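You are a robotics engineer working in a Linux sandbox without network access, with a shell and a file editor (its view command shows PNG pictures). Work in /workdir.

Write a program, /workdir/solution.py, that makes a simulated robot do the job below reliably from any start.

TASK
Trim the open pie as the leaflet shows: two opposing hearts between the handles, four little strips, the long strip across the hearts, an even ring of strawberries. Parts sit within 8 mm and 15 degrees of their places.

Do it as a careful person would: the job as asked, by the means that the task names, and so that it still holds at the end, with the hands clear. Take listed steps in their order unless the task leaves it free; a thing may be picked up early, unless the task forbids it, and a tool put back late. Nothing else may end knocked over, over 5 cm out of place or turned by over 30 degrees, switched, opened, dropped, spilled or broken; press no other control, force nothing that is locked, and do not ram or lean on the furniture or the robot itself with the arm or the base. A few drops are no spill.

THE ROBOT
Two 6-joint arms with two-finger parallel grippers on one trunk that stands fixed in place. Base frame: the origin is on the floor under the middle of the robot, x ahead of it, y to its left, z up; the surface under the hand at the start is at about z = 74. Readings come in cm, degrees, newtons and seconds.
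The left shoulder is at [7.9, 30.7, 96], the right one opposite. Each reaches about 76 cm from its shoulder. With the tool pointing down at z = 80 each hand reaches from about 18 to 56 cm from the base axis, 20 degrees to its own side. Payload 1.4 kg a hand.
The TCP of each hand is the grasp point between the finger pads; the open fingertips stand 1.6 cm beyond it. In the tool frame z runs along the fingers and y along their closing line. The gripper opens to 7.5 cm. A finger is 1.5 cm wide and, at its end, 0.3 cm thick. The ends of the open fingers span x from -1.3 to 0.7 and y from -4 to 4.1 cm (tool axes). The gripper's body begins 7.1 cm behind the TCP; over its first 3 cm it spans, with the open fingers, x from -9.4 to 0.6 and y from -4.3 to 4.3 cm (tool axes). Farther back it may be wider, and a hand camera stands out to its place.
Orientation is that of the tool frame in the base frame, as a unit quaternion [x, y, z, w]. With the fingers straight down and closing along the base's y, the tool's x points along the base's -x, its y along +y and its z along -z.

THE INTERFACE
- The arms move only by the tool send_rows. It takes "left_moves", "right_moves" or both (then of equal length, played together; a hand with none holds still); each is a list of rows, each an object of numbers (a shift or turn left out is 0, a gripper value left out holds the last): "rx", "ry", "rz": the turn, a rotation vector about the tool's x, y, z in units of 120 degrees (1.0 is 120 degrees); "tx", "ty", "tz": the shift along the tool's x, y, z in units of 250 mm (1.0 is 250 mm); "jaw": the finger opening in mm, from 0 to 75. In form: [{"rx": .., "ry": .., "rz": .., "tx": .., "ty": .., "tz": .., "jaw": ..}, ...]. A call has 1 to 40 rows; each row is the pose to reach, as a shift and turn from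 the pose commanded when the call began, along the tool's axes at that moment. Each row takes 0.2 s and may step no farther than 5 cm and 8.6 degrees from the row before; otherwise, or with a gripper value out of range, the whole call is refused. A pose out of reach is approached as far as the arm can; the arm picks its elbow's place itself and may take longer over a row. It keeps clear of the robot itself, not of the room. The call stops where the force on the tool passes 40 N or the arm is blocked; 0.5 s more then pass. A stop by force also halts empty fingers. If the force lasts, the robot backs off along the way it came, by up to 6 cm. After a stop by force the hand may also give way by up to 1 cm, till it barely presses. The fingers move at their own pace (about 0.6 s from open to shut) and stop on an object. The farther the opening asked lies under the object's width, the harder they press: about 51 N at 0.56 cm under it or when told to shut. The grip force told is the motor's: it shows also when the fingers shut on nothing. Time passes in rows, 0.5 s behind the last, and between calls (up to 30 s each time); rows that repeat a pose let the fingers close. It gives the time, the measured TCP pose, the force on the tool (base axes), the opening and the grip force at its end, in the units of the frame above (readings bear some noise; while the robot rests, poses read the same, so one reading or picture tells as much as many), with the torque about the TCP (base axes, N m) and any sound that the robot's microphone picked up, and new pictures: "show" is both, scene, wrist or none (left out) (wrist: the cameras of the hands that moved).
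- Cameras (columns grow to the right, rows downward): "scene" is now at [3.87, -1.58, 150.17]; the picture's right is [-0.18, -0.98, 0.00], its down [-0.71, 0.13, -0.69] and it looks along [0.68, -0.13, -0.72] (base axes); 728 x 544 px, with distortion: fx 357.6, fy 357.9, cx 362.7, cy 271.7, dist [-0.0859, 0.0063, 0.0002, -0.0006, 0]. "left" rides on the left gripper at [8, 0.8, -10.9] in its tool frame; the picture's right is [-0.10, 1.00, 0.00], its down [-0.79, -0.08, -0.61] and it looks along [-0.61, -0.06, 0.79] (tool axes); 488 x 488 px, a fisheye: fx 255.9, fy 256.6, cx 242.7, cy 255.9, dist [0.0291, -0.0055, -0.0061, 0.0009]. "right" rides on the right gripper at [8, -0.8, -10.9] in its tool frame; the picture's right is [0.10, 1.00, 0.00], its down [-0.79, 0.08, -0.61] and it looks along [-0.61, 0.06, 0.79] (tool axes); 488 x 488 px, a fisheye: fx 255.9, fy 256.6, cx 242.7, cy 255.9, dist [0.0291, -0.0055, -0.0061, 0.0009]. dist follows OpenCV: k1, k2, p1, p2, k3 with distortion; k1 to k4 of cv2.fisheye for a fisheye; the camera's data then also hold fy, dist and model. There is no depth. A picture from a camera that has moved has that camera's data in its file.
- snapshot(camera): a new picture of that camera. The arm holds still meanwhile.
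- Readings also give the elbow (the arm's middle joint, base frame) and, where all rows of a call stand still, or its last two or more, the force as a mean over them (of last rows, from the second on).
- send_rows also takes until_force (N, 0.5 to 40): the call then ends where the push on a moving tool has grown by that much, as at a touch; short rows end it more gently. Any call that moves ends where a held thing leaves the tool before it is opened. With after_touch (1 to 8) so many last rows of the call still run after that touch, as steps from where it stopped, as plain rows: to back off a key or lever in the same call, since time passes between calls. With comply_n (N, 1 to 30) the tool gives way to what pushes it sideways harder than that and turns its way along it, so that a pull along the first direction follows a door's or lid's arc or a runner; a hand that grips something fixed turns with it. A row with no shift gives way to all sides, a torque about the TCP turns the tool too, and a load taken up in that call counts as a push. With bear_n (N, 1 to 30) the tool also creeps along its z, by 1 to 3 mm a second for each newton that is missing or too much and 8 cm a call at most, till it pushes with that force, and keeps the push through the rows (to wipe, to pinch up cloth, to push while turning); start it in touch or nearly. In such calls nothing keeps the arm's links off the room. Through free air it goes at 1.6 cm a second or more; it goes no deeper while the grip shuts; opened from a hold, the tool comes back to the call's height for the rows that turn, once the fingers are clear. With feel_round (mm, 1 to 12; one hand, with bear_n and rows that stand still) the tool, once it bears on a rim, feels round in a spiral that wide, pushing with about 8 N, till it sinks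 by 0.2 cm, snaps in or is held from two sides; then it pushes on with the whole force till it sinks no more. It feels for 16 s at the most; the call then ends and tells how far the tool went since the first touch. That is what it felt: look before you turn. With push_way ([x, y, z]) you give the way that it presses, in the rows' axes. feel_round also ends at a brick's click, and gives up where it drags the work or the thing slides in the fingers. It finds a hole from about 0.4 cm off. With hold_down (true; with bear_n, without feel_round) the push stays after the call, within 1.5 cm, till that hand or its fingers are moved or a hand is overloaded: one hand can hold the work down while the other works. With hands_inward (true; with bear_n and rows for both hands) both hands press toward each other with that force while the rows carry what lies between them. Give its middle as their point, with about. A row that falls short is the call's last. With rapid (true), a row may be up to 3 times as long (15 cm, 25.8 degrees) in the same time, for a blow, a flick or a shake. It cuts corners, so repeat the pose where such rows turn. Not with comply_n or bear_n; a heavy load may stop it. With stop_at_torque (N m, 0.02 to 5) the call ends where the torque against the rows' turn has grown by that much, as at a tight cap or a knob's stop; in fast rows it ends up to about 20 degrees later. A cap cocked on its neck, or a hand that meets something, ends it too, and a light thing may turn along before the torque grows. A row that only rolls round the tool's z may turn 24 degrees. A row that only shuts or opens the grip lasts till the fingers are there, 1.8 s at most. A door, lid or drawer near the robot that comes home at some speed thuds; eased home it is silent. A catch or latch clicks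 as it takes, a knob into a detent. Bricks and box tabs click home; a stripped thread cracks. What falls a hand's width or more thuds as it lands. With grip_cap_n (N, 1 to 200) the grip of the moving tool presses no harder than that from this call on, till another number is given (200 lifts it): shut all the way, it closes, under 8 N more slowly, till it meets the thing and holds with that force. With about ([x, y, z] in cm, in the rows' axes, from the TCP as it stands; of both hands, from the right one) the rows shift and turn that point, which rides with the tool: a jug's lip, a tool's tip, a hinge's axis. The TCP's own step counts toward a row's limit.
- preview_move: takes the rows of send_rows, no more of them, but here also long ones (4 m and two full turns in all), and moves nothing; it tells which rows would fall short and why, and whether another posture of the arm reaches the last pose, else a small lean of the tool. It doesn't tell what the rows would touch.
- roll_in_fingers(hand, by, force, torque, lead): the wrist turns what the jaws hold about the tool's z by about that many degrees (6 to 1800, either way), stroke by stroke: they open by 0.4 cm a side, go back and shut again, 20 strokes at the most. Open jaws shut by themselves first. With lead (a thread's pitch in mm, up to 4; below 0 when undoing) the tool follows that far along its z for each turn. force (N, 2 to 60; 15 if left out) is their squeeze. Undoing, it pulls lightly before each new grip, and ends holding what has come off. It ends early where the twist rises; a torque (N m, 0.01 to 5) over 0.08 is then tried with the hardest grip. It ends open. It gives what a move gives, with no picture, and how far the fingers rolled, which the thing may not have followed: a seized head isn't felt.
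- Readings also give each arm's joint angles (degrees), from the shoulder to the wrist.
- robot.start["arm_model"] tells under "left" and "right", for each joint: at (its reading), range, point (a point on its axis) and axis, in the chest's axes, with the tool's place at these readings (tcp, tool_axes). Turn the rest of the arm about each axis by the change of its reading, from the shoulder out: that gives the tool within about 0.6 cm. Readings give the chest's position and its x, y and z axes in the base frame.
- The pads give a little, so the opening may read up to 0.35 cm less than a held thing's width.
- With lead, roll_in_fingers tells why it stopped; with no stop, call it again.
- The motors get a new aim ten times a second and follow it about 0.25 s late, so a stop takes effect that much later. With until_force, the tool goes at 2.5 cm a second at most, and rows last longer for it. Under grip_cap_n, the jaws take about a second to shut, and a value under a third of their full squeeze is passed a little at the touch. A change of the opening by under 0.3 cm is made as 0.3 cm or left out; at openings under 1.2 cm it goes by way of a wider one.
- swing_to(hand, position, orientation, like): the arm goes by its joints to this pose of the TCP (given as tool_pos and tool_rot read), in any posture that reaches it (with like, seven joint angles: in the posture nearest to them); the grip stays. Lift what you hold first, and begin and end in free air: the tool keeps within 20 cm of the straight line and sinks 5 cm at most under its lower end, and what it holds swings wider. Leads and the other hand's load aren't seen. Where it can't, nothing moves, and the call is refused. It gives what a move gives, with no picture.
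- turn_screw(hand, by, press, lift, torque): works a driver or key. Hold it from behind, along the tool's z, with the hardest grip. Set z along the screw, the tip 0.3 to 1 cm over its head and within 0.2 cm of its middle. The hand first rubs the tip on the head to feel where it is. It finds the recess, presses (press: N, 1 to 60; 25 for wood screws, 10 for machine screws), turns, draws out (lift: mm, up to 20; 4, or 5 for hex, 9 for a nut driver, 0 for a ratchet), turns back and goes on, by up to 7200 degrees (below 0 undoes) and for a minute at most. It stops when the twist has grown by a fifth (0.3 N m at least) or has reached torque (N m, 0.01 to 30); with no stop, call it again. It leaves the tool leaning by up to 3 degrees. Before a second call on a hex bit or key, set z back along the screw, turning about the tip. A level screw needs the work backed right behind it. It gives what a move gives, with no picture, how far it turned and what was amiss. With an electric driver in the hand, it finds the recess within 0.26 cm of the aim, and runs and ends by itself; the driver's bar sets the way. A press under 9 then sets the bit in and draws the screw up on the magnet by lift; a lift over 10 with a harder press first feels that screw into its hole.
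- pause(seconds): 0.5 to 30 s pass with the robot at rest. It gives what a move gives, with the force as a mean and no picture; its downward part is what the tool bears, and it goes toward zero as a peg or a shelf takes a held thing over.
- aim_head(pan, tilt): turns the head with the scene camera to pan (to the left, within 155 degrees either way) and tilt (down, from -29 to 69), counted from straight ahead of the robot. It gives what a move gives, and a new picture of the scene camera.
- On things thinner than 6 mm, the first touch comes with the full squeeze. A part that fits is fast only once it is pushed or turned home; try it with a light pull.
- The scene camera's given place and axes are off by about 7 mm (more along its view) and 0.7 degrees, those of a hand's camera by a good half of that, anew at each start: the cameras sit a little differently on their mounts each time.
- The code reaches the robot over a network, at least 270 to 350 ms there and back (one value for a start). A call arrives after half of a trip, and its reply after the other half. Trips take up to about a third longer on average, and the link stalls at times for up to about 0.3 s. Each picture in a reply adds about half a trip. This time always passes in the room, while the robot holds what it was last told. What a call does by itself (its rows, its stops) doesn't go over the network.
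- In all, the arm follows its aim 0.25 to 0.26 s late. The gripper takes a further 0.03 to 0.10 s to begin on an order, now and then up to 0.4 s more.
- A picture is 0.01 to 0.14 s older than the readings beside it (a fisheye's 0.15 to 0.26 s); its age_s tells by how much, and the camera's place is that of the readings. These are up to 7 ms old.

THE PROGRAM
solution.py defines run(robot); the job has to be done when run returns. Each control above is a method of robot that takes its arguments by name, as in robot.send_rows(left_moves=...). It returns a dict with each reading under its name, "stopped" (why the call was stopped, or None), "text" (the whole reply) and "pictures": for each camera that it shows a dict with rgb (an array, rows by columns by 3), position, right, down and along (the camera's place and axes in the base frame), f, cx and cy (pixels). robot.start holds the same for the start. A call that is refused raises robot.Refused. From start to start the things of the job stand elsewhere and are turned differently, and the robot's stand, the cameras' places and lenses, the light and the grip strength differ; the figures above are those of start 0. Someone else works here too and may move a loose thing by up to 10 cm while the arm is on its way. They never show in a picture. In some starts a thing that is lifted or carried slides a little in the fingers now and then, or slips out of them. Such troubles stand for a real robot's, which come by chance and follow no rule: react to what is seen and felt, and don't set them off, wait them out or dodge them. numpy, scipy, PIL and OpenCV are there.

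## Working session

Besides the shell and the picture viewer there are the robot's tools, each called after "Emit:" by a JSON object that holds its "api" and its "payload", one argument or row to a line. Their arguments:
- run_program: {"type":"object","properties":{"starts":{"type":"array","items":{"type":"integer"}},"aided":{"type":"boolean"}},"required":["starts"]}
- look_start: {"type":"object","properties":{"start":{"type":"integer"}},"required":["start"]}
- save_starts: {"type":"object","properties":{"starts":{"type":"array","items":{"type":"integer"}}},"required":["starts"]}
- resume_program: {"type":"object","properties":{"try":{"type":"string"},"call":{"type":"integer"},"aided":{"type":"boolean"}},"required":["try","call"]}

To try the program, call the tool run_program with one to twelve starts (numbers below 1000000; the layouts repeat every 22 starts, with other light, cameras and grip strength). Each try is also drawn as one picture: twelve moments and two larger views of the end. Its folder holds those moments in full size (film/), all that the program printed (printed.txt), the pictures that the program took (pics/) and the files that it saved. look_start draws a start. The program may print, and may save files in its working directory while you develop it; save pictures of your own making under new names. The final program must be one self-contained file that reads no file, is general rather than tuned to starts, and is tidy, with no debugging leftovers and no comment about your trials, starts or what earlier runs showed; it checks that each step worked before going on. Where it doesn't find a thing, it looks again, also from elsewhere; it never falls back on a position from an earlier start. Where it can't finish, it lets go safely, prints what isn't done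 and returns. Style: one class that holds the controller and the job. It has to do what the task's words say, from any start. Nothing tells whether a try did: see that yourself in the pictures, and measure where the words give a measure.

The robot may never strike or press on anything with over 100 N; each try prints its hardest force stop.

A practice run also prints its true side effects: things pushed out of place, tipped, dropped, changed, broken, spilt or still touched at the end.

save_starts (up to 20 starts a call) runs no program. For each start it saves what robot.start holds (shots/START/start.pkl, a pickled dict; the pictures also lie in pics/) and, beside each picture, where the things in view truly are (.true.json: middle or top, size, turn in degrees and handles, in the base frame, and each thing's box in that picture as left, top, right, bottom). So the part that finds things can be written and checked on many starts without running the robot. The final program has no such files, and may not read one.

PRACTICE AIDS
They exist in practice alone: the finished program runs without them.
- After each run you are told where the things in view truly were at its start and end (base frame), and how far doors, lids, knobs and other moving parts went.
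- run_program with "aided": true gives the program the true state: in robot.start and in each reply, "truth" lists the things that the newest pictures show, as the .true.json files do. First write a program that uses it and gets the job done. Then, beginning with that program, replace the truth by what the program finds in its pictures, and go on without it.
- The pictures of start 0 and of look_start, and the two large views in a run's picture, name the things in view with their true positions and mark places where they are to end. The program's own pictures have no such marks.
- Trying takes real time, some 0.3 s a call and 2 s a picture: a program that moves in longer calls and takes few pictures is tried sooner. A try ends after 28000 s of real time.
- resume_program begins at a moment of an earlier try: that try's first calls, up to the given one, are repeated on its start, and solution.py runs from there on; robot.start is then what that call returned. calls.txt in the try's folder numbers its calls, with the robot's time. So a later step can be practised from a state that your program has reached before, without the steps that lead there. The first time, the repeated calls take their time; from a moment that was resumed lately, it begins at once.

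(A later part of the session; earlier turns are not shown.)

Emit:
{"api": "run_program", "payload": {
  "starts": [219,301,303,305,307,309,311,314,316,318,320,322]
}}

```text
start 219: the program ran to its end; ended at 2981 s after 928 calls; force stops 0; side effects: none; picture: runs/056_start219/film.png
truly, at the start (base frame, cm): thick pastry heart middle [52.3, 35.3, 75.2], turned -77.0 degrees; thick pastry heart middle [58.2, 26.1, 75.2], turned 48.0 degrees; little pastry strip middle [43.3, 34.6, 75.2], turned 17.0 degrees; little pastry strip middle [45.0, 30.2, 75.2], turned 25.0 degrees; little pastry strip middle [46.7, 25.8, 75.2], turned 17.0 degrees; little pastry strip middle [48.4, 21.4, 75.2], turned 25.0 degrees; long pastry strip middle [53.5, 18.0, 75.2], turned 23.0 degrees; hulled strawberry middle [59.9, -58.0, 75.7], turned 63.0 degrees; hulled strawberry middle [43.0, -26.2, 75.7], turned -52.0 degrees; hulled strawberry middle [72.8, -27.4, 75.7], turned -90.0 degrees; hulled strawberry middle [67.9, -31.9, 75.7], turned -176.0 degrees; hulled strawberry middle [61.9, -41.6, 76.5], turned -154.0 degrees; hulled strawberry middle [42.3, -20.7, 75.7], turned -59.0 degrees; hulled strawberry middle [40.7, -32.0, 75.7], turned -134.0 degrees; hulled strawberry middle [55.1, -40.2, 76.5], turned 64.0 degrees; hulled strawberry middle [60.2, -47.9, 76.5], turned -58.0 degrees
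truly, at the end (base frame, cm): thick pastry heart middle [59.9, -2.8, 78.7], turned -91.0 degrees; thick pastry heart middle [60.2, -8.4, 78.7], turned 89.0 degrees; little pastry strip middle [55.2, -2.9, 78.7], turned 61.0 degrees; little pastry strip middle [55.0, -8.3, 78.7], turned -61.0 degrees; little pastry strip middle [64.6, -3.1, 78.7], turned -62.0 degrees; little pastry strip middle [64.7, -8.3, 78.7], turned 61.0 degrees; long pastry strip middle [59.9, -5.6, 79.5], turned -90.0 degrees; hulled strawberry middle [59.9, -58.0, 75.7], turned 63.0 degrees; hulled strawberry middle [60.2, 3.4, 80.0], turned -125.0 degrees; hulled strawberry middle [72.8, -27.4, 75.7], turned -90.0 degrees; hulled strawberry middle [67.9, -31.9, 75.7], turned -176.0 degrees; hulled strawberry middle [65.2, 1.6, 80.0], turned -124.0 degrees; hulled strawberry middle [31.9, 11.6, 75.2], turned 119.0 degrees; hulled strawberry middle [52.1, -30.5, 76.5], turned -168.0 degrees; hulled strawberry middle [68.3, -2.9, 80.0], turned 63.0 degrees; hulled strawberry middle [60.2, -47.9, 76.5], turned -58.0 degrees
Trouble: a berry slipped out of the fingers
Trouble: a berry is not where it was
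Trouble: a berry is not where it was
Trouble: a long strip is not where it was
Not done: long strip, berry, berry, berry, berry, berry, berry

start 301: the program ran to its end; ended at 1078 s after 419 calls; force stops 0; side effects: none; picture: runs/056_start301/film.png
truly, at the start (base frame, cm): thick pastry heart middle [53.3, 36.7, 75.2], turned 49.0 degrees; thick pastry heart middle [56.5, 27.9, 75.2], turned -51.0 degrees; little pastry strip middle [45.2, 33.6, 75.2], turned 84.0 degrees; little pastry strip middle [45.9, 28.9, 75.2], turned 35.0 degrees; little pastry strip middle [48.3, 24.8, 75.2], turned 27.0 degrees; little pastry strip middle [52.9, 20.5, 75.2], turned -163.0 degrees; long pastry strip middle [56.3, 18.3, 75.2], turned 33.0 degrees; hulled strawberry middle [71.1, -38.3, 75.7], turned -16.0 degrees; hulled strawberry middle [52.5, -35.0, 76.5], turned 64.0 degrees; hulled strawberry middle [68.9, -48.0, 75.7], turned 145.0 degrees; hulled strawberry middle [69.1, -29.4, 75.7], turned 78.0 degrees; hulled strawberry middle [41.7, -54.9, 75.7], turned 58.0 degrees; hulled strawberry middle [40.3, -26.2, 75.7], turned -120.0 degrees; hulled strawberry middle [31.6, -25.5, 75.7], turned -16.0 degrees; hulled strawberry middle [40.5, -39.1, 75.7], turned 176.0 degrees; hulled strawberry middle [55.8, -54.8, 75.7], turned 97.0 degrees
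truly, at the end (base frame, cm): thick pastry heart middle [59.8, -7.9, 78.7], turned 90.0 degrees; thick pastry heart middle [59.8, -2.4, 78.7], turned -89.0 degrees; little pastry strip middle [54.9, -2.4, 78.7], turned 62.0 degrees; little pastry strip middle [64.6, -2.4, 78.7], turned -60.0 degrees; little pastry strip middle [54.9, -7.9, 78.7], turned -61.0 degrees; little pastry strip middle [64.7, -7.7, 78.7], turned -118.0 degrees; long pastry strip middle [59.6, -5.2, 79.5], turned -89.0 degrees; hulled strawberry middle [51.2, -2.6, 80.0], turned -45.0 degrees; hulled strawberry middle [68.1, -2.3, 80.0], turned 136.0 degrees; hulled strawberry middle [51.4, -8.0, 80.0], turned 177.0 degrees; hulled strawberry middle [54.7, 1.8, 80.0], turned 48.0 degrees; hulled strawberry middle [59.5, 3.9, 80.0], turned -152.0 degrees; hulled strawberry middle [68.4, -7.7, 80.0], turned -134.0 degrees; hulled strawberry middle [65.1, -12.5, 80.0], turned -105.0 degrees; hulled strawberry middle [59.8, -14.2, 80.0], turned -108.0 degrees; hulled strawberry middle [54.6, -12.5, 80.0], turned 142.0 degrees
The pie is trimmed.

start 303: the program ran to its end; ended at 1151 s after 443 calls; force stops 0; side effects: none; picture: runs/056_start303/film.png
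truly, at the start (base frame, cm): thick pastry heart middle [55.3, 34.9, 75.2], turned 143.0 degrees; thick pastry heart middle [57.4, 26.3, 75.2], turned 176.0 degrees; little pastry strip middle [47.5, 33.9, 75.2], turned -155.0 degrees; little pastry strip middle [46.4, 30.5, 75.2], turned 8.0 degrees; little pastry strip middle [46.7, 25.8, 75.2], turned 0.0 degrees; little pastry strip middle [48.5, 21.9, 75.2], turned -115.0 degrees; long pastry strip middle [50.9, 16.3, 75.2], turned 6.0 degrees; hulled strawberry middle [38.2, -19.0, 75.7], turned -159.0 degrees; hulled strawberry middle [30.3, -30.1, 75.7], turned -128.0 degrees; hulled strawberry middle [47.6, -51.4, 76.5], turned -130.0 degrees; hulled strawberry middle [50.1, -39.3, 76.5], turned -128.0 degrees; hulled strawberry middle [64.3, -51.6, 76.5], turned -133.0 degrees; hulled strawberry middle [58.4, -43.2, 76.5], turned -22.0 degrees; hulled strawberry middle [74.5, -25.7, 75.7], turned -83.0 degrees; hulled strawberry middle [69.4, -28.5, 75.7], turned 162.0 degrees; hulled strawberry middle [71.8, -40.1, 75.7], turned 165.0 degrees
truly, at the end (base frame, cm): thick pastry heart middle [59.9, -2.1, 78.7], turned -89.0 degrees; thick pastry heart middle [59.9, -8.1, 78.7], turned 90.0 degrees; little pastry strip middle [55.0, -2.5, 78.7], turned -118.0 degrees; little pastry strip middle [55.1, -7.9, 78.7], turned -60.0 degrees; little pastry strip middle [64.7, -2.4, 78.7], turned -60.0 degrees; little pastry strip middle [64.5, -7.7, 78.7], turned -118.0 degrees; long pastry strip middle [59.8, -5.2, 79.5], turned -90.0 degrees; hulled strawberry middle [65.1, -12.2, 80.0], turned 113.0 degrees; hulled strawberry middle [59.7, 3.8, 80.0], turned -127.0 degrees; hulled strawberry middle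 [59.8, -13.8, 80.0], turned -54.0 degrees; hulled strawberry middle [68.2, -2.3, 80.0], turned -127.0 degrees; hulled strawberry middle [54.8, -12.3, 80.0], turned -87.0 degrees; hulled strawberry middle [65.1, 2.3, 80.0], turned 9.0 degrees; hulled strawberry middle [51.2, -2.7, 80.0], turned -86.0 degrees; hulled strawberry middle [54.3, 2.1, 80.0], turned 133.0 degrees; hulled strawberry middle [51.6, -7.9, 80.0], turned -165.0 degrees
Trouble: a berry is not where it was
The pie is trimmed.

start 305: the program ran to its end; ended at 1092 s after 418 calls; force stops 0; side effects: none; picture: runs/056_start305/film.png
truly, at the start (base frame, cm): thick pastry heart middle [53.3, 34.7, 75.2], turned -111.0 degrees; thick pastry heart middle [49.7, 25.4, 75.2], turned -21.0 degrees; little pastry strip middle [43.8, 38.5, 75.2], turned -16.0 degrees; little pastry strip middle [44.4, 34.5, 75.2], turned -9.0 degrees; little pastry strip middle [43.4, 29.9, 75.2], turned -17.0 degrees; little pastry strip middle [42.3, 25.3, 75.2], turned -9.0 degrees; long pastry strip middle [44.8, 19.6, 75.2], turned -11.0 degrees; hulled strawberry middle [29.4, -37.4, 75.7], turned -123.0 degrees; hulled strawberry middle [66.3, -49.7, 75.7], turned 67.0 degrees; hulled strawberry middle [50.1, -28.2, 76.5], turned -158.0 degrees; hulled strawberry middle [43.7, -40.7, 75.2], turned 116.0 degrees; hulled strawberry middle [29.0, -29.6, 75.7], turned -88.0 degrees; hulled strawberry middle [63.1, -26.7, 76.5], turned 32.0 degrees; hulled strawberry middle [64.0, -42.2, 76.5], turned 80.0 degrees; hulled strawberry middle [69.2, -33.6, 75.7], turned 119.0 degrees; hulled strawberry middle [74.9, -28.4, 75.7], turned 40.0 degrees
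truly, at the end (base frame, cm): thick pastry heart middle [59.7, -8.3, 78.7], turned 89.0 degrees; thick pastry heart middle [59.7, -2.3, 78.7], turned -91.0 degrees; little pastry strip middle [54.9, -8.0, 78.7], turned 119.0 degrees; little pastry strip middle [54.9, -2.6, 78.7], turned -119.0 degrees; little pastry strip middle [64.5, -8.1, 78.7], turned -119.0 degrees; little pastry strip middle [64.5, -2.6, 78.7], turned -62.0 degrees; long pastry strip middle [59.7, -5.3, 79.5], turned -90.0 degrees; hulled strawberry middle [64.9, -12.7, 80.0], turned -169.0 degrees; hulled strawberry middle [54.3, -12.6, 80.0], turned 142.0 degrees; hulled strawberry middle [68.4, -2.6, 80.0], turned -129.0 degrees; hulled strawberry middle [51.4, -2.3, 80.0], turned 47.0 degrees; hulled strawberry middle [59.7, 3.7, 80.0], turned 61.0 degrees; hulled strawberry middle [68.3, -8.2, 80.0], turned 46.0 degrees; hulled strawberry middle [65.0, 1.9, 80.0], turned 96.0 degrees; hulled strawberry middle [54.6, 2.0, 80.0], turned 88.0 degrees; hulled strawberry middle [50.9, -8.0, 80.0], turned 70.0 degrees
The pie is trimmed.

start 307: the program ran to its end; ended at 1046 s after 405 calls; force stops 0; side effects: none; picture: runs/056_start307/film.png
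truly, at the start (base frame, cm): thick pastry heart middle [52.3, 35.3, 75.2], turned -77.0 degrees; thick pastry heart middle [58.2, 26.1, 75.2], turned 48.0 degrees; little pastry strip middle [43.3, 34.6, 75.2], turned 17.0 degrees; little pastry strip middle [45.0, 30.2, 75.2], turned 25.0 degrees; little pastry strip middle [46.7, 25.8, 75.2], turned 17.0 degrees; little pastry strip middle [48.4, 21.4, 75.2], turned 25.0 degrees; long pastry strip middle [53.5, 18.0, 75.2], turned 23.0 degrees; hulled strawberry middle [59.9, -58.0, 75.7], turned 63.0 degrees; hulled strawberry middle [43.0, -26.2, 75.7], turned -52.0 degrees; hulled strawberry middle [72.8, -27.4, 75.7], turned -90.0 degrees; hulled strawberry middle [67.9, -31.9, 75.7], turned -176.0 degrees; hulled strawberry middle [61.9, -41.6, 76.5], turned -154.0 degrees; hulled strawberry middle [42.3, -20.7, 75.7], turned -59.0 degrees; hulled strawberry middle [40.7, -32.0, 75.7], turned -134.0 degrees; hulled strawberry middle [55.1, -40.2, 76.5], turned 64.0 degrees; hulled strawberry middle [60.2, -47.9, 76.5], turned -58.0 degrees
truly, at the end (base frame, cm): thick pastry heart middle [60.0, -2.7, 78.7], turned -89.0 degrees; thick pastry heart middle [59.9, -8.2, 78.7], turned 90.0 degrees; little pastry strip middle [55.1, -8.2, 78.7], turned -61.0 degrees; little pastry strip middle [55.1, -2.7, 78.7], turned 62.0 degrees; little pastry strip middle [64.7, -7.9, 78.7], turned 62.0 degrees; little pastry strip middle [64.7, -2.7, 78.7], turned -61.0 degrees; long pastry strip middle [59.9, -5.4, 79.5], turned -90.0 degrees; hulled strawberry middle [51.7, -2.5, 80.0], turned 93.0 degrees; hulled strawberry middle [68.7, -2.4, 80.0], turned -97.0 degrees; hulled strawberry middle [51.9, -8.1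, 80.0], turned -76.0 degrees; hulled strawberry middle [65.2, 2.0, 80.0], turned -161.0 degrees; hulled strawberry middle [54.7, 1.8, 80.0], turned -167.0 degrees; hulled strawberry middle [68.3, -8.1, 80.0], turned -179.0 degrees; hulled strawberry middle [65.3, -12.7, 80.0], turned 150.0 degrees; hulled strawberry middle [59.8, 3.7, 80.0], turned -164.0 degrees; hulled strawberry middle [54.8, -12.5, 80.0], turned -14.0 degrees
The pie is trimmed.

start 309: the program ran to its end; ended at 1225 s after 464 calls; force stops 0; side effects: none; picture: runs/056_start309/film.png
truly, at the start (base frame, cm): thick pastry heart middle [54.3, 27.8, 75.2], turned -75.0 degrees; thick pastry heart middle [55.4, 21.5, 75.2], turned -158.0 degrees; little pastry strip middle [45.0, 24.9, 75.2], turned -137.0 degrees; little pastry strip middle [47.2, 22.3, 75.2], turned 27.0 degrees; little pastry strip middle [49.1, 18.0, 75.2], turned 19.0 degrees; little pastry strip middle [49.8, 13.9, 75.2], turned -122.0 degrees; long pastry strip middle [56.3, 10.5, 75.2], turned 25.0 degrees; hulled strawberry middle [48.8, -30.0, 75.2], turned 46.0 degrees; hulled strawberry middle [68.8, -54.7, 75.7], turned 19.0 degrees; hulled strawberry middle [36.8, -33.7, 75.7], turned -103.0 degrees; hulled strawberry middle [73.7, -33.9, 75.7], turned -175.0 degrees; hulled strawberry middle [42.0, -33.0, 75.7], turned -153.0 degrees; hulled strawberry middle [37.5, -26.4, 75.7], turned -39.0 degrees; hulled strawberry middle [51.6, -44.1, 76.5], turned 76.0 degrees; hulled strawberry middle [38.9, -47.5, 75.7], turned 132.0 degrees; hulled strawberry middle [43.9, -40.5, 75.7], turned -7.0 degrees
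truly, at the end (base frame, cm): thick pastry heart middle [59.6, -12.1, 78.7], turned -89.0 degrees; thick pastry heart middle [59.8, -18.0, 78.7], turned 92.0 degrees; little pastry strip middle [54.8, -12.5, 78.7], turned -117.0 degrees; little pastry strip middle [55.0, -18.0, 78.7], turned -59.0 degrees; little pastry strip middle [64.4, -17.7, 78.7], turned 63.0 degrees; little pastry strip middle [64.4, -12.4, 78.7], turned 121.0 degrees; long pastry strip middle [59.6, -15.1, 79.5], turned -89.0 degrees; hulled strawberry middle [51.4, -18.0, 80.0], turned -89.0 degrees; hulled strawberry middle [55.0, -22.4, 80.0], turned 81.0 degrees; hulled strawberry middle [68.1, -12.0, 80.0], turned -44.0 degrees; hulled strawberry middle [54.3, -7.7, 80.0], turned 156.0 degrees; hulled strawberry middle [59.8, -24.1, 80.0], turned 104.0 degrees; hulled strawberry middle [65.4, -22.2, 80.0], turned -113.0 degrees; hulled strawberry middle [64.6, -7.6, 80.0], turned -178.0 degrees; hulled strawberry middle [59.5, -6.0, 80.0], turned -107.0 degrees; hulled strawberry middle [51.2, -12.3, 80.0], turned -2.0 degrees
The pie is trimmed.

start 311: the program ran to its end; ended at 1085 s after 396 calls; force stops 0; side effects: none; picture: runs/056_start311/film.png
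truly, at the start (base frame, cm): thick pastry heart middle [57.8, 35.4, 75.2], turned -117.0 degrees; thick pastry heart middle [55.0, 27.5, 75.2], turned -101.0 degrees; little pastry strip middle [50.5, 40.6, 75.2], turned -23.0 degrees; little pastry strip middle [48.9, 36.2, 75.2], turned -15.0 degrees; little pastry strip middle [47.4, 31.7, 75.2], turned -23.0 degrees; little pastry strip middle [45.8, 27.3, 75.2], turned -15.0 degrees; long pastry strip middle [45.5, 20.7, 75.2], turned 133.0 degrees; hulled strawberry middle [52.1, -44.5, 76.5], turned -139.0 degrees; hulled strawberry middle [71.8, -39.6, 75.7], turned 129.0 degrees; hulled strawberry middle [64.5, -40.4, 76.5], turned -166.0 degrees; hulled strawberry middle [72.3, -29.7, 75.7], turned -141.0 degrees; hulled strawberry middle [28.1, -29.7, 75.7], turned -14.0 degrees; hulled strawberry middle [49.7, -51.3, 75.7], turned -38.0 degrees; hulled strawberry middle [38.8, -46.8, 75.7], turned -65.0 degrees; hulled strawberry middle [61.2, -33.6, 76.5], turned -80.0 degrees; hulled strawberry middle [35.5, -38.4, 75.7], turned -142.0 degrees
truly, at the end (base frame, cm): thick pastry heart middle [59.9, -8.0, 78.7], turned 91.0 degrees; thick pastry heart middle [60.1, -2.2, 78.7], turned -89.0 degrees; little pastry strip middle [55.2, -7.9, 78.7], turned 119.0 degrees; little pastry strip middle [55.2, -2.5, 78.7], turned -118.0 degrees; little pastry strip middle [64.9, -7.7, 78.7], turned -119.0 degrees; little pastry strip middle [65.0, -2.3, 78.7], turned -61.0 degrees; long pastry strip middle [60.0, -5.1, 79.5], turned 90.0 degrees; hulled strawberry middle [68.8, -7.6, 80.0], turned -79.0 degrees; hulled strawberry middle [51.9, -7.7, 80.0], turned 158.0 degrees; hulled strawberry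 middle [65.3, 2.3, 80.0], turned -136.0 degrees; hulled strawberry middle [51.4, -2.2, 80.0], turned -156.0 degrees; hulled strawberry middle [60.0, 4.0, 80.0], turned 135.0 degrees; hulled strawberry middle [54.7, 2.2, 80.0], turned 22.0 degrees; hulled strawberry middle [60.0, -14.1, 80.0], turned 10.0 degrees; hulled strawberry middle [68.7, -2.2, 80.0], turned -50.0 degrees; hulled strawberry middle [65.4, -12.4, 80.0], turned 158.0 degrees
The pie is trimmed.

start 314: the program ran to its end; ended at 1218 s after 449 calls; force stops 0; side effects: none; picture: runs/056_start314/film.png
truly, at the start (base frame, cm): thick pastry heart middle [57.4, 37.6, 75.2], turned -157.0 degrees; thick pastry heart middle [58.3, 28.4, 75.2], turned -87.0 degrees; little pastry strip middle [50.6, 39.9, 75.2], turned -9.0 degrees; little pastry strip middle [50.2, 35.2, 75.2], turned -1.0 degrees; little pastry strip middle [48.2, 32.1, 75.2], turned 0.0 degrees; little pastry strip middle [49.4, 25.9, 75.2], turned -1.0 degrees; long pastry strip middle [52.6, 20.6, 75.2], turned -3.0 degrees; hulled strawberry middle [53.9, -52.8, 75.7], turned 118.0 degrees; hulled strawberry middle [30.2, -37.5, 75.7], turned 61.0 degrees; hulled strawberry middle [32.5, -18.3, 75.7], turned -9.0 degrees; hulled strawberry middle [52.4, -42.4, 76.5], turned 147.0 degrees; hulled strawberry middle [76.8, -32.5, 75.7], turned -138.0 degrees; hulled strawberry middle [77.5, -26.8, 75.7], turned -138.0 degrees; hulled strawberry middle [65.1, -27.6, 76.5], turned -54.0 degrees; hulled strawberry middle [39.9, -19.5, 75.7], turned -160.0 degrees; hulled strawberry middle [71.1, -36.5, 75.7], turned 151.0 degrees
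truly, at the end (base frame, cm): thick pastry heart middle [60.0, -8.0, 78.7], turned 93.0 degrees; thick pastry heart middle [59.7, -2.4, 78.7], turned -85.0 degrees; little pastry strip middle [54.8, -2.6, 78.7], turned -116.0 degrees; little pastry strip middle [55.1, -8.1, 78.7], turned 121.0 degrees; little pastry strip middle [64.6, -2.0, 78.7], turned 123.0 degrees; little pastry strip middle [64.8, -7.6, 78.7], turned 64.0 degrees; long pastry strip middle [59.8, -5.1, 79.5], turned -87.0 degrees; hulled strawberry middle [59.4, 4.0, 80.0], turned -90.0 degrees; hulled strawberry middle [65.5, -12.0, 80.0], turned 19.0 degrees; hulled strawberry middle [54.9, -12.7, 80.0], turned -158.0 degrees; hulled strawberry middle [68.6, -7.4, 80.0], turned 150.0 degrees; hulled strawberry middle [51.7, -8.5, 80.0], turned -163.0 degrees; hulled strawberry middle [51.0, -2.8, 80.0], turned -173.0 degrees; hulled strawberry middle [65.0, 2.5, 80.0], turned -54.0 degrees; hulled strawberry middle [68.2, -1.7, 80.0], turned -83.0 degrees; hulled strawberry middle [54.3, 1.6, 80.0], turned 123.0 degrees
The pie is trimmed.

start 316: the program ran to its end; ended at 750 s after 288 calls; force stops 0; side effects: none; picture: runs/056_start316/film.png
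truly, at the start (base frame, cm): thick pastry heart middle [43.6, 2.9, 75.2], turned -124.0 degrees; thick pastry heart middle [39.9, -4.7, 75.2], turned -108.0 degrees; little pastry strip middle [37.6, 9.9, 75.2], turned -103.0 degrees; little pastry strip middle [34.8, 4.7, 75.2], turned -22.0 degrees; little pastry strip middle [32.8, 0.4, 75.2], turned -30.0 degrees; little pastry strip middle [30.7, -3.8, 75.2], turned -22.0 degrees; long pastry strip middle [31.8, -9.9, 75.2], turned -24.0 degrees; hulled strawberry middle [34.7, -44.8, 75.7], turned 77.0 degrees; hulled strawberry middle [33.7, -80.7, 75.7], turned 85.0 degrees; hulled strawberry middle [55.4, -54.4, 76.5], turned -61.0 degrees; hulled strawberry middle [26.7, -59.6, 75.7], turned -106.0 degrees; hulled strawberry middle [28.2, -34.6, 75.7], turned 51.0 degrees; hulled strawberry middle [61.2, -58.7, 75.7], turned 133.0 degrees; hulled strawberry middle [53.7, -74.5, 76.5], turned -28.0 degrees; hulled strawberry middle [28.8, -66.3, 75.7], turned 120.0 degrees; hulled strawberry middle [39.2, -57.8, 76.5], turned -96.0 degrees
truly, at the end (base frame, cm): thick pastry heart middle [51.1, -32.1, 78.7], turned -89.0 degrees; thick pastry heart middle [51.0, -38.0, 78.7], turned 90.0 degrees; little pastry strip middle [46.0, -32.2, 78.7], turned -118.0 degrees; little pastry strip middle [46.2, -37.8, 78.7], turned -61.0 degrees; little pastry strip middle [55.9, -32.3, 78.7], turned -61.0 degrees; little pastry strip middle [55.9, -37.8, 78.7], turned -119.0 degrees; long pastry strip middle [51.0, -35.0, 79.5], turned -90.0 degrees; hulled strawberry middle [56.0, -42.3, 80.0], turned 15.0 degrees; hulled strawberry middle [45.8, -42.2, 80.0], turned 176.0 degrees; hulled strawberry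 middle [59.6, -32.4, 80.0], turned -74.0 degrees; hulled strawberry middle [56.2, -27.6, 80.0], turned 45.0 degrees; hulled strawberry middle [51.0, -25.9, 80.0], turned -158.0 degrees; hulled strawberry middle [45.8, -27.9, 80.0], turned 135.0 degrees; hulled strawberry middle [42.4, -32.2, 80.0], turned 1.0 degrees; hulled strawberry middle [51.0, -44.0, 80.0], turned 75.0 degrees; hulled strawberry middle [59.6, -37.7, 80.0], turned -65.0 degrees
The pie is trimmed.

start 318: the program ran to its end; ended at 1638 s after 593 calls; force stops 0; side effects: none; picture: runs/056_start318/film.png
truly, at the start (base frame, cm): thick pastry heart middle [55.4, 30.2, 75.2], turned -78.0 degrees; thick pastry heart middle [58.4, 22.4, 75.2], turned -62.0 degrees; little pastry strip middle [44.6, 30.6, 75.2], turned -54.0 degrees; little pastry strip middle [46.2, 25.2, 75.2], turned -75.0 degrees; little pastry strip middle [49.7, 20.8, 75.2], turned 16.0 degrees; little pastry strip middle [51.4, 16.3, 75.2], turned 24.0 degrees; long pastry strip middle [56.5, 12.9, 75.2], turned 22.0 degrees; hulled strawberry middle [75.5, -51.5, 75.7], turned 89.0 degrees; hulled strawberry middle [59.7, -60.2, 75.7], turned -48.0 degrees; hulled strawberry middle [78.3, -35.3, 75.7], turned 171.0 degrees; hulled strawberry middle [44.2, -39.7, 75.7], turned 23.0 degrees; hulled strawberry middle [43.9, -47.0, 75.7], turned 147.0 degrees; hulled strawberry middle [49.8, -6.4, 75.7], turned 87.0 degrees; hulled strawberry middle [65.5, -32.2, 76.5], turned 72.0 degrees; hulled strawberry middle [39.3, -21.3, 75.7], turned 168.0 degrees; hulled strawberry middle [46.7, -14.3, 75.7], turned 18.0 degrees
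truly, at the end (base frame, cm): thick pastry heart middle [65.0, -13.8, 78.7], turned 89.0 degrees; thick pastry heart middle [65.1, -7.9, 78.7], turned -91.0 degrees; little pastry strip middle [60.1, -13.5, 78.7], turned -62.0 degrees; little pastry strip middle [60.3, -7.9, 78.7], turned -119.0 degrees; little pastry strip middle [69.9, -13.7, 78.7], turned 60.0 degrees; little pastry strip middle [70.0, -8.3, 78.7], turned -62.0 degrees; long pastry strip middle [65.1, -10.8, 79.5], turned -91.0 degrees; hulled strawberry middle [56.5, -13.3, 80.0], turned 148.0 degrees; hulled strawberry middle [59.8, -3.4, 80.0], turned -49.0 degrees; hulled strawberry middle [59.7, -17.9, 80.0], turned -135.0 degrees; hulled strawberry middle [70.5, -3.4, 80.0], turned 127.0 degrees; hulled strawberry middle [70.1, -18.2, 80.0], turned 100.0 degrees; hulled strawberry middle [65.1, -1.7, 80.0], turned 180.0 degrees; hulled strawberry middle [65.0, -19.5, 80.0], turned 133.0 degrees; hulled strawberry middle [73.6, -13.7, 80.0], turned 105.0 degrees; hulled strawberry middle [73.9, -8.2, 80.0], turned 15.0 degrees
Trouble: a berry is not where it was
Trouble: stopped in row 7 (left hand): the arm was blocked (hand on something outside); the commanded pose is now the measured one
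The pie is trimmed.

start 320: the program ran to its end; ended at 1262 s after 504 calls; force stops 0; side effects: none; picture: runs/056_start320/film.png
truly, at the start (base frame, cm): thick pastry heart middle [52.5, 33.5, 75.2], turned -122.0 degrees; thick pastry heart middle [49.1, 25.9, 75.2], turned -106.0 degrees; little pastry strip middle [48.1, 40.2, 75.2], turned -60.0 degrees; little pastry strip middle [43.7, 35.1, 75.2], turned -20.0 degrees; little pastry strip middle [41.8, 30.8, 75.2], turned -28.0 degrees; little pastry strip middle [39.9, 26.5, 75.2], turned -20.0 degrees; long pastry strip middle [41.1, 20.5, 75.2], turned -22.0 degrees; hulled strawberry middle [68.9, -47.6, 76.5], turned 151.0 degrees; hulled strawberry middle [65.9, -56.5, 75.2], turned -165.0 degrees; hulled strawberry middle [39.8, -19.0, 75.7], turned -18.0 degrees; hulled strawberry middle [67.4, -25.0, 75.7], turned -125.0 degrees; hulled strawberry middle [58.7, -28.5, 76.5], turned 166.0 degrees; hulled strawberry middle [35.2, -51.1, 75.7], turned 21.0 degrees; hulled strawberry middle [64.3, -43.5, 76.5], turned -96.0 degrees; hulled strawberry middle [49.4, -53.6, 75.2], turned -82.0 degrees; hulled strawberry middle [44.1, -46.4, 75.7], turned -2.0 degrees
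truly, at the end (base frame, cm): thick pastry heart middle [59.8, -8.1, 78.7], turned 92.0 degrees; thick pastry heart middle [59.7, -2.1, 78.7], turned -88.0 degrees; little pastry strip middle [54.7, -2.4, 78.7], turned -116.0 degrees; little pastry strip middle [54.9, -7.7, 78.7], turned 121.0 degrees; little pastry strip middle [64.4, -7.7, 78.7], turned -118.0 degrees; little pastry strip middle [64.4, -2.3, 78.7], turned -60.0 degrees; long pastry strip middle [59.6, -5.1, 79.5], turned -89.0 degrees; hulled strawberry middle [54.2, 2.1, 80.0], turned 137.0 degrees; hulled strawberry middle [50.9, -2.4, 80.0], turned -14.0 degrees; hulled strawberry middle [65.1, -12.2, 80.0], turned -120.0 degrees; hulled strawberry middle [54.6, -12.3, 80.0], turned -94.0 degrees; hulled strawberry middle [68.1, -1.8, 80.0], turned -134.0 degrees; hulled strawberry middle [59.8, -13.9, 80.0], turned 158.0 degrees; hulled strawberry middle [59.4, 4.0, 80.0], turned -18.0 degrees; hulled strawberry middle [51.1, -8.0, 80.0], turned -124.0 degrees; hulled strawberry middle [64.8, 2.3, 80.0], turned 15.0 degrees
The pie is trimmed.

start 322: the program ran to its end; ended at 1288 s after 486 calls; force stops 0; side effects: none; picture: runs/056_start322/film.png
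truly, at the start (base frame, cm): thick pastry heart middle [61.3, 34.9, 75.2], turned -97.0 degrees; thick pastry heart middle [61.5, 26.5, 75.2], turned -81.0 degrees; little pastry strip middle [52.6, 37.2, 75.2], turned -3.0 degrees; little pastry strip middle [52.7, 32.5, 75.2], turned 5.0 degrees; little pastry strip middle [51.7, 26.9, 75.2], turned -19.0 degrees; little pastry strip middle [52.9, 23.1, 75.2], turned 5.0 degrees; long pastry strip middle [56.6, 18.2, 75.2], turned 3.0 degrees; hulled strawberry middle [43.7, -39.0, 75.2], turned -156.0 degrees; hulled strawberry middle [43.0, 10.6, 75.7], turned -75.0 degrees; hulled strawberry middle [62.1, -46.2, 76.5], turned -81.0 degrees; hulled strawberry middle [74.2, -24.6, 75.7], turned 72.0 degrees; hulled strawberry middle [51.5, -44.7, 76.5], turned 15.0 degrees; hulled strawberry middle [34.2, -21.7, 75.7], turned 151.0 degrees; hulled strawberry middle [69.5, -44.3, 75.7], turned 72.0 degrees; hulled strawberry middle [42.0, -24.9, 75.7], turned 76.0 degrees; hulled strawberry middle [39.2, -45.5, 75.7], turned -37.0 degrees
truly, at the end (base frame, cm): thick pastry heart middle [60.0, -1.8, 78.7], turned -87.0 degrees; thick pastry heart middle [59.8, -7.7, 78.7], turned 91.0 degrees; little pastry strip middle [55.0, -2.0, 78.7], turned -118.0 degrees; little pastry strip middle [55.1, -7.4, 78.7], turned 119.0 degrees; little pastry strip middle [64.7, -2.0, 78.7], turned 120.0 degrees; little pastry strip middle [64.7, -7.4, 78.7], turned 62.0 degrees; long pastry strip middle [59.9, -4.8, 79.5], turned -89.0 degrees; hulled strawberry middle [54.5, 2.5, 80.0], turned 31.0 degrees; hulled strawberry middle [68.6, -1.9, 80.0], turned -44.0 degrees; hulled strawberry middle [59.8, 4.3, 80.0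], turned -6.0 degrees; hulled strawberry middle [51.2, -2.4, 80.0], turned 60.0 degrees; hulled strawberry middle [65.3, 2.5, 80.0], turned 33.0 degrees; hulled strawberry middle [68.6, -7.4, 80.0], turned 77.0 degrees; hulled strawberry middle [54.9, -12.0, 80.0], turned 132.0 degrees; hulled strawberry middle [65.3, -11.9, 80.0], turned -89.0 degrees; hulled strawberry middle [60.1, -13.8, 80.0], turned -110.0 degrees
The pie is trimmed.
```

```bash
cd /workdir && cp solution.py tmp/final_056.py && cp -r src tmp/src_056 && grep -E "aim_head|swing_to" runs/056_start219/calls.txt | awk '{printf "%s(%s,%s) ", $1,$2,substr($4,1,3)}'; echo; grep pause runs/056_start219/calls.txt | awk '{printf "%s(%s) ", $1,$2}'; echo; ls runs/056_start219/pics | grep png | tr '\n' ' ' | sed 's/.png//g; s/_left/L/g; s/_right/R/g; s/_scene/S/g'; cat dev/devlog.py
```

```text
1(2.0,swi) 2(3.4,swi) 3(4.8,aim) 18(77.4,aim) 70(218.6,aim) 101(286.6,swi) 288(734.6,aim) 289(736.7,aim) 290(739.1,aim) 335(901.5,aim) 336(903.6,aim) 337(906.0,aim) 391(1064.9,aim) 392(1066.9,aim) 393(1069.1,aim) 430(1199.9,aim) 431(1201.8,aim) 432(1204.0,aim) 457(1310.6,aim) 458(1312.5,aim) 459(1314.7,aim) 482(1412.0,aim) 483(1413.9,aim) 484(1416.1,aim) 507(1513.0,aim) 508(1514.9,aim) 509(1517.1,aim) 532(1614.1,aim) 533(1616.0,aim) 534(1618.2,aim) 577(1762.0,aim) 614(1872.8,aim) 621(1899.5,aim) 622(1901.4,aim) 623(1903.6,aim) 646(2001.0,aim) 647(2002.9,aim) 648(2005.1,aim) 673(2113.4,aim) 674(2115.3,aim) 675(2117.5,aim) 695(2198.1,aim) 696(2200.0,aim) 697(2202.2,aim) 741(2347.3,aim) 779(2459.8,aim) 805(2531.5,aim) 810(2550.3,aim) 811(2552.2,aim) 812(2554.4,aim) 832(2635.2,aim) 833(2637.1,aim) 834(2639.3,aim) 854(2720.1,aim) 855(2722.1,aim) 856(2724.3,aim) 876(2805.4,aim) 877(2807.3,aim) 878(2809.5,aim) 923(2957.3,aim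) 
26(100.7) 27(102.0) 77(236.5) 78(237.8) 79(239.2) 83(244.8) 95(276.6) 99(282.6) 112(313.5) 113(314.9) 114(316.2) 118(321.7) 131(354.1) 143(385.0) 144(386.3) 145(387.7) 157(418.9) 161(424.5) 173(454.6) 174(456.0) 175(457.4) 179(463.0) 183(468.8) 187(474.2) 203(521.4) 216(554.1) 217(555.5) 218(556.9) 232(592.5) 236(598.0) 248(629.6) 263(669.4) 277(704.4) 281(716.1) 282(717.5) 318(853.2) 322(858.8) 356(974.5) 372(1015.7) 373(1017.0) 374(1018.4) 378(1023.9) 416(1158.2) 417(1159.5) 
000L 000R 000S 003S 006L 007L 009L 011L 012L 017R 019R 021R 022R 024R 027S 030R 031R 040R 042R 043R 047R 052L 056R 058L 061R 094S 096L 097L 110L 111L 112L 116L 117L 118L 128L 130L 132L 135L 136L 137L 149L 151L 152L 156L 157L 159L 164L 165L 166L 170L 171L 172L 180L 181L 182L 185L 186L 188L 197L 198L 200L 203L 204L 205L 225L 226L 228L 232L 235R 237R 243R 244R 245R 249R 251R 252R 259R 260R 261R 265R 266R 267R 278R 280R 281R 284R 285R 286R 291R 292R 294R 299R 301R 302R 307R 309R 310R 315R 316R 317R 322R 323R 325R 329R 330R 333S 334S 335S 337L 338L 342R 343R 344R 346R 347R 348R 349R 350R 353L 354L 355L 357L 360R 361R 370R 371R 372R 377R 378R 379R 380R 383S 384S 385S 387R 388R 389R 390R 391R 392R 393R 394R 395R 396R 398R 406R 407R 408R 412R 413R 414R 415R 429R 430R 431R 435R 436R 437R 438R 442S 443S 444S 446R 447R 448R 449R 450R 451R 452R 453R 456L 457L 459L 460L 463R 464R 470R 471R 472R 473R 476R 477R 478R 480R 483S 484S 485S 487R 488R 489R 490R 491R 492R 493R 494R 497L 498L 499L 500L 504R 505R 508L 511S 512S 513S 515R 516R 517R 518R 519R 520R 521R 522R 525L 526L 527L 528L 532R 533R 534R 537S 538S 539S 541R 542R 543R 544R 545R 546R 547R 548R 551L 552L 553L 554L 558R 559R 560R 563S 564S 565S 567R 568R 569R 570R 571R 572R 573R 574R 577L 578L 579L 580L 583R 584R 586R 589S 590S 591S 593R 594R 595R 596R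 597R 598R 599R 600R 603L 604L 605L 606L 609L 611R 614L 617R 635S 637R 638R 642L 645R 647L 650R 673S 675R 676R 677R 680S 681S 682S 684R 685R 686R 687R 688R 689R 690R 691R 694L 695L 696L 697L 700R 701R 702R 705S 706S 707S 709R 710R 711R 712R 713R 714R 715R 716R 719L 720L 721L 722L 725R 728L 729L 730L 733S 734S 735S 736L 737L 739R 740R 741R 742R 743R 744R 747L 748L 749L 750L 751L 752L 753L 755S 756S 757S 758L 759L 761R 762R 763R 764R 765R 766R 769L 770L 771L 772L 775L 777R 779L 782R 802S 804R 805R 809L 812R 814L 818R 840S 842L 845R 847L 850R 866S 867L 868L 869L 871S 872S 873S 874L 875L 877R 878R 879R 880R 881R 882R 885L 886L 887L 888L 889L 890L 891L 893S 894S 895S 896L 897L 899R 900R 901R 902R 903R 904R 907L 908L 909L 910L 911L 912L 913L 915S 916S 917S 918L 919L 921R 922R 923R 924R 925R 926R 929L 930L 931L 932L 933L 934L 935L 937S 938S 939S 940L 941L 943R 944R 945R 946R 947R 948R 951L 952L 953L 954L 957L 959R 961L 962L 965R 984S 986R 987R 

import pickle, time, traceback, os
LIMIT, SEARCHES = 3000, 8
np.set_printoptions(precision=2, suppress=True, linewidth=200)
NAME = {'thick pastry heart': 'heart', 'little pastry strip': 'little strip', 'long pastry strip': 'long strip', 'hulled strawberry': 'berry', 'open strawberry pie': 'pie'}


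def wrap(angle, period=360.0):
    return (angle + period / 2) % period - period / 2


def plain(x):
    if isinstance(x, Record):
        return {'__rec__': id(x), **{k: plain(v) for k, v in x.__dict__.items()}}
    if isinstance(x, dict):
        return {k: plain(v) for k, v in x.items()}
    if isinstance(x, list):
        return [plain(v) for v in x]
    return x


class Dev(PieTrimmer):
    n = 0
    stage = ''
    maps = None

    def say(self, *a):
        print('%3d %5.1f' % (self.n, self.reading['t']), *a, flush=True)

    def name(self, t):
        return 'pie' if t is self.pie else '%s%d' % (t.kind.replace(' ', '_'), self.parts.index(t))

    def call(self, control, **a):
        self.n += 1
        if self.reading['t'] > LIMIT:
            raise TimeoutError('dev time limit')
        super().call(control, **a)
        self.calls = getattr(self, 'calls', [])
        self.calls.append(dict(n=self.n, control=control, stage=self.stage, cmd={h: self.arms[h].command.copy() for h in HANDS}, hands=[h for h in HANDS if h + '_moves' in a],
                               r={k: v for k, v in self.reading.items() if k != 'pictures'}))
        if self.reading['stopped']:
            self.say('STOPPED', self.reading['stopped'])

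    def dump(self, name):
        d = {k: v for k, v in self.__dict__.items() if k not in ('robot', 'calls', 'ground', 'table', 'clutter', 'reserved', 'red_board', 'maps')}
        d['reading'] = dict(self.reading, pictures={c: {k: v for k, v in p.items() if k != 'rgb'} for c, p in self.reading['pictures'].items()})
        d['maps'] = [cv2.imencode('.png', m.astype(np.uint8))[1] for m in (self.ground > 74.1, self.table, self.clutter, self.reserved, self.red_board)]
        pickle.dump(plain(d), open(name, 'wb'))

    def study(self, view):
        self.dump('s%03d_%s.pkl' % (self.n, view.camera))
        before = [t.lost for t in (self.pie, *self.parts)]
        cam = self.camera_pose(view)
        t0 = time.process_time()
        super().study(view)
        now = self.camera_pose(view)
        ch = [('-' if t.lost else '+') + self.name(t) for t, b in zip((self.pie, *self.parts), before) if t.lost != b]
        held = view.camera != 'scene' and self.arms[view.camera].held
        self.say('   look', view.camera, self.stage, '%.1fs' % (time.process_time() - t0), 'cam', unrigid(inverse(cam) @ now), 'seen', sum(t.seen == self.looks for t in self.parts), 'pie' * (self.pie.seen == self.looks), *ch,
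                 *(('held', held.thing.seen == self.looks, self.state[held.thing.slots]) if held else ()))

    def truth_of(self, t):
        T = [x for x in self.reading.get('truth') or [] if NAME.get(x['name']) == t.kind]
        if T:
            x = min(T, key=lambda x: length(self.position(t)[:2] - x['centre'][:2]))
            return 'true %s yaw %s tilt %s' % (x['centre'], x['yaw'], x['tilt'])
        return ''

    def reach(self, hand, pose, **o):
        super().reach(hand, pose, **o)
        if VERBOSE:
            self.say('      reach err', self.tool_pose(hand)[:3, 3] - pose[:3, 3], unrigid(inverse(pose) @ self.tool_pose(hand))[3:], 'F', self.reading[hand + '_ft_force'])

    def settle(self, hand, pose):
        super().settle(hand, pose)
        self.say('     settled', self.tool_pose(hand)[:3, 3] - pose[:3, 3])

    def set_jaw(self, hand, *a):
        super().set_jaw(hand, *a)
        self.grips = getattr(self, 'grips', []) + ['%d/%d' % (self.jaw(hand) * 100 + .5, self.reading[hand + '_grip_force'] * 10 + .5)]

    def feels_grip(self, hand, least):
        ok = super().feels_grip(hand, least)
        self.grips = getattr(self, 'grips', []) + ['(%d/%d)' % (self.jaw(hand) * 100 + .5, self.reading[hand + '_grip_force'] * 10 + .5)]
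        return ok

    def pinch(self, hand, hold, *a):
        self.grips = []
        ok = super().pinch(hand, hold, *a)
        self.say('     grip', ok, 'w%.2f' % hold.width, *self.grips)
        return ok

    def let_go(self, hand, **o):
        self.say('     letgo', self.jaw(hand), self.reading[hand + '_grip_force'])
        super().let_go(hand, **o)

    def pick(self, m):
        tool = m.start @ m.hold.tool
        tilt = lambda p: np.degrees(np.arccos(-p[2, 2]))
        self.say('PICK', self.name(m.thing), m.hand, 'cost %.1f' % m.cost, 'at', m.start[:3, 3], 'lying' * int(m.start[2, 2] < .8), 'to', m.goal[:3, 3], 'tilt %.0f/%.0f' % (tilt(tool), tilt(m.goal @ m.hold.tool)), 'slant %.2f' % tool[2, 1], 'w %.2f' % m.hold.width, 'jaw %.1f' % m.hold.jaw, 'q', self.joints_for(m.hand, tool).round())
        self.stage = 'pick'
        super().pick(m)

    def draw_nearer(self, m):
        self.say('RAKE', self.name(m.thing), self.position(m.thing), 'r %.1f' % min(self.reaches(self.position(m.thing))), 'lying' * int(self.is_lying(m.thing)), m.way[:3, 3])
        self.stage = 'rake'
        super().draw_nearer(m)
        self.say('RAKED', self.position(m.thing), 'r %.1f' % min(self.reaches(self.position(m.thing))), 'lying' * int(self.is_lying(m.thing)))

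    def put(self, hand, goal):
        t = self.arms[hand].held.thing
        self.stage = 'put'
        super().put(hand, goal)
        i = min((i for i, d in enumerate(DESIGN) if d[0] == t.kind), key=lambda i: self.miss(t, i)[0])
        self.say('PUT', self.name(t), 'seen' if t.seen == self.looks else 'LOST' if t.lost else 'UNSEEN', self.position(t), 'yaw %.0f' % self.yaw(t), 'lying' * int(self.is_lying(t)), 'off', self.position(t) - goal[:3, 3], 'miss %d %.2f %.0f' % (i, *self.miss(t, i)) if self.is_on_pie(t) else '', self.truth_of(t))
        self.stage = ''

    def slide_pie(self, d):
        self.say('SLIDE', d, self.position(self.pie), self.yaw(self.pie))
        self.stage = 'slide'
        super().slide_pie(d)
        self.stage = ''
        self.say('SLID', self.position(self.pie), self.yaw(self.pie), self.pie.lost, self.truth_of(self.pie))

    def survey(self, *a):
        view = super().survey(*a)
        self.say('SURVEYED', *((self.position(self.pie), '%.1f' % self.yaw(self.pie), self.pie.lost, self.truth_of(self.pie)) if self.pie.origin is not None else ()))
        return view

    def send(self, paths, **o):
        super().send(paths, **o)
        if o.get('pushes'):
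            self.say('      loaded', *[(self.tool_pose(h)[:3, 3], (self.arms[h].command - self.joints(h)).round(1), o['pushes'][h].round(1)) for h in paths])

    def search(self):
        self.say('SEARCH', *[self.name(t) for t in self.missing()])
        self.searches = getattr(self, 'searches', 0) + 1
        if self.searches > SEARCHES:
            raise TimeoutError('dev search limit')
        super().search()

    def world(self):
        for t in (self.pie, *self.parts):
            self.say('  ', self.name(t), 'LOST' * t.lost, *((self.position(t), 'yaw %.0f' % self.yaw(t), 'lying' * int(self.is_lying(t)), t.place, '%.2f %.0f' % self.miss(t, t.place) if t.place is not None else '') if t.origin is not None else ()))

    def get_bearings(self, *a):
        super().get_bearings(*a)
        self.world()
        self.dump('world.pkl')
        if STOP == 'bearings':
            raise Trouble('stop')

    def move_pie(self, wanted):
        self.say('MOVE PIE', wanted.__name__)
        if wanted.__name__ == 'way_home':
            self.world()
                self.end_check('before')
        super().move_pie(wanted)
        self.say('MOVED PIE', self.position(self.pie), 'home', self.home)
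        if STOP == 'fetch' and wanted.__name__ == 'way_home':
            raise Trouble('stop')

    def trim(self):
        if STOP != 'fetch':
            super().trim()

    def end_check(self, tag=''):
        if not self.robot.start.get('truth') or STOP == 'fetch':
            return
        self.park()
        T = self.robot.aim_head(pan=-12.0, tilt=58.0)['truth']
        T = [t for t in T if t['centre'][2] > 78]
        pie = dict(centre=np.mean([t['centre'] for t in T], 0), yaw=self.yaw(self.pie))
        for _ in range(5):
            frame = inverse(shift(pie['centre']) @ turn(Z, pie['yaw']))
            out, twist, offs = [], [], []
            for kind, u, v, yaw in DESIGN:
                t = min((t for t in T if NAME.get(t['name']) == kind), key=lambda t: length((frame @ np.r_[t['centre'], 1])[:2] - [u, v]))
                p = (frame @ np.r_[t['centre'], 1])[:2]
                out.append((length(p - [u, v]), abs(wrap(t['yaw'] - pie['yaw'] - yaw, SYMMETRY[kind])) * (kind != 'berry'), t['tilt']))
                offs.append(p - [u, v])
                twist += [wrap(bearing(p) - bearing(np.array([u, v])))] * (kind == 'berry')
            pie['yaw'] += np.median(twist)
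            good = [k for k in range(17) if out[k][0] < 2]
            pie['centre'] = np.array(pie['centre'], float)
            pie['centre'][:2] += inverse(frame)[:2, :2] @ np.mean([offs[k] for k in good], 0)
        out = np.array(out)
        print('TRUE count', len(T))
        out[7 + np.argmax(out[7:, 0]), 0] *= len(T) > 16
        print('TRUE fit', pie['centre'][:2], '%.1f' % pie['yaw'])
        self.say('ERRS', *['%.1f/%d/%d' % tuple(o) for o in out])
        print('TRUE max %.2f cm %.0f deg tilt %.0f' % tuple(out.max(0)), tag, 'pie', self.position(self.pie)[:2], 'home', self.home)

    def run(self):
        t0 = time.time()
        try:
            super().run()
        except Exception:
            print(traceback.format_exc())
        self.world()
        try:
            self.end_check()
        except Exception:
            print(traceback.format_exc())
        self.dump('end.pkl')
        pickle.dump(self.calls, open('calls.pkl', 'wb'))
        print('TRUE? own max miss %.2f' % max(min(self.miss(p, i)[0] for i, d in enumerate(DESIGN) if d[0] == p.kind) for p in self.parts if p.origin is not None), 'pie', self.position(self.pie)[:2], '%.1f' % self.yaw(self.pie), 'home', self.home)
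        print('real %.0f s, cpu %.0f s' % (time.time() - t0, time.process_time()))


def run(robot):
    import contextlib, sys
    with open('log.txt', 'w') as f, contextlib.redirect_stdout(f):
        Dev(robot).run()
    L = open('log.txt').read().splitlines()
    print('\n'.join(x[:110] for x in L if x.startswith(('Trouble', 'Not done', 'The pie', 'real', 'Traceback', 'TRUE')))[-900:])
```

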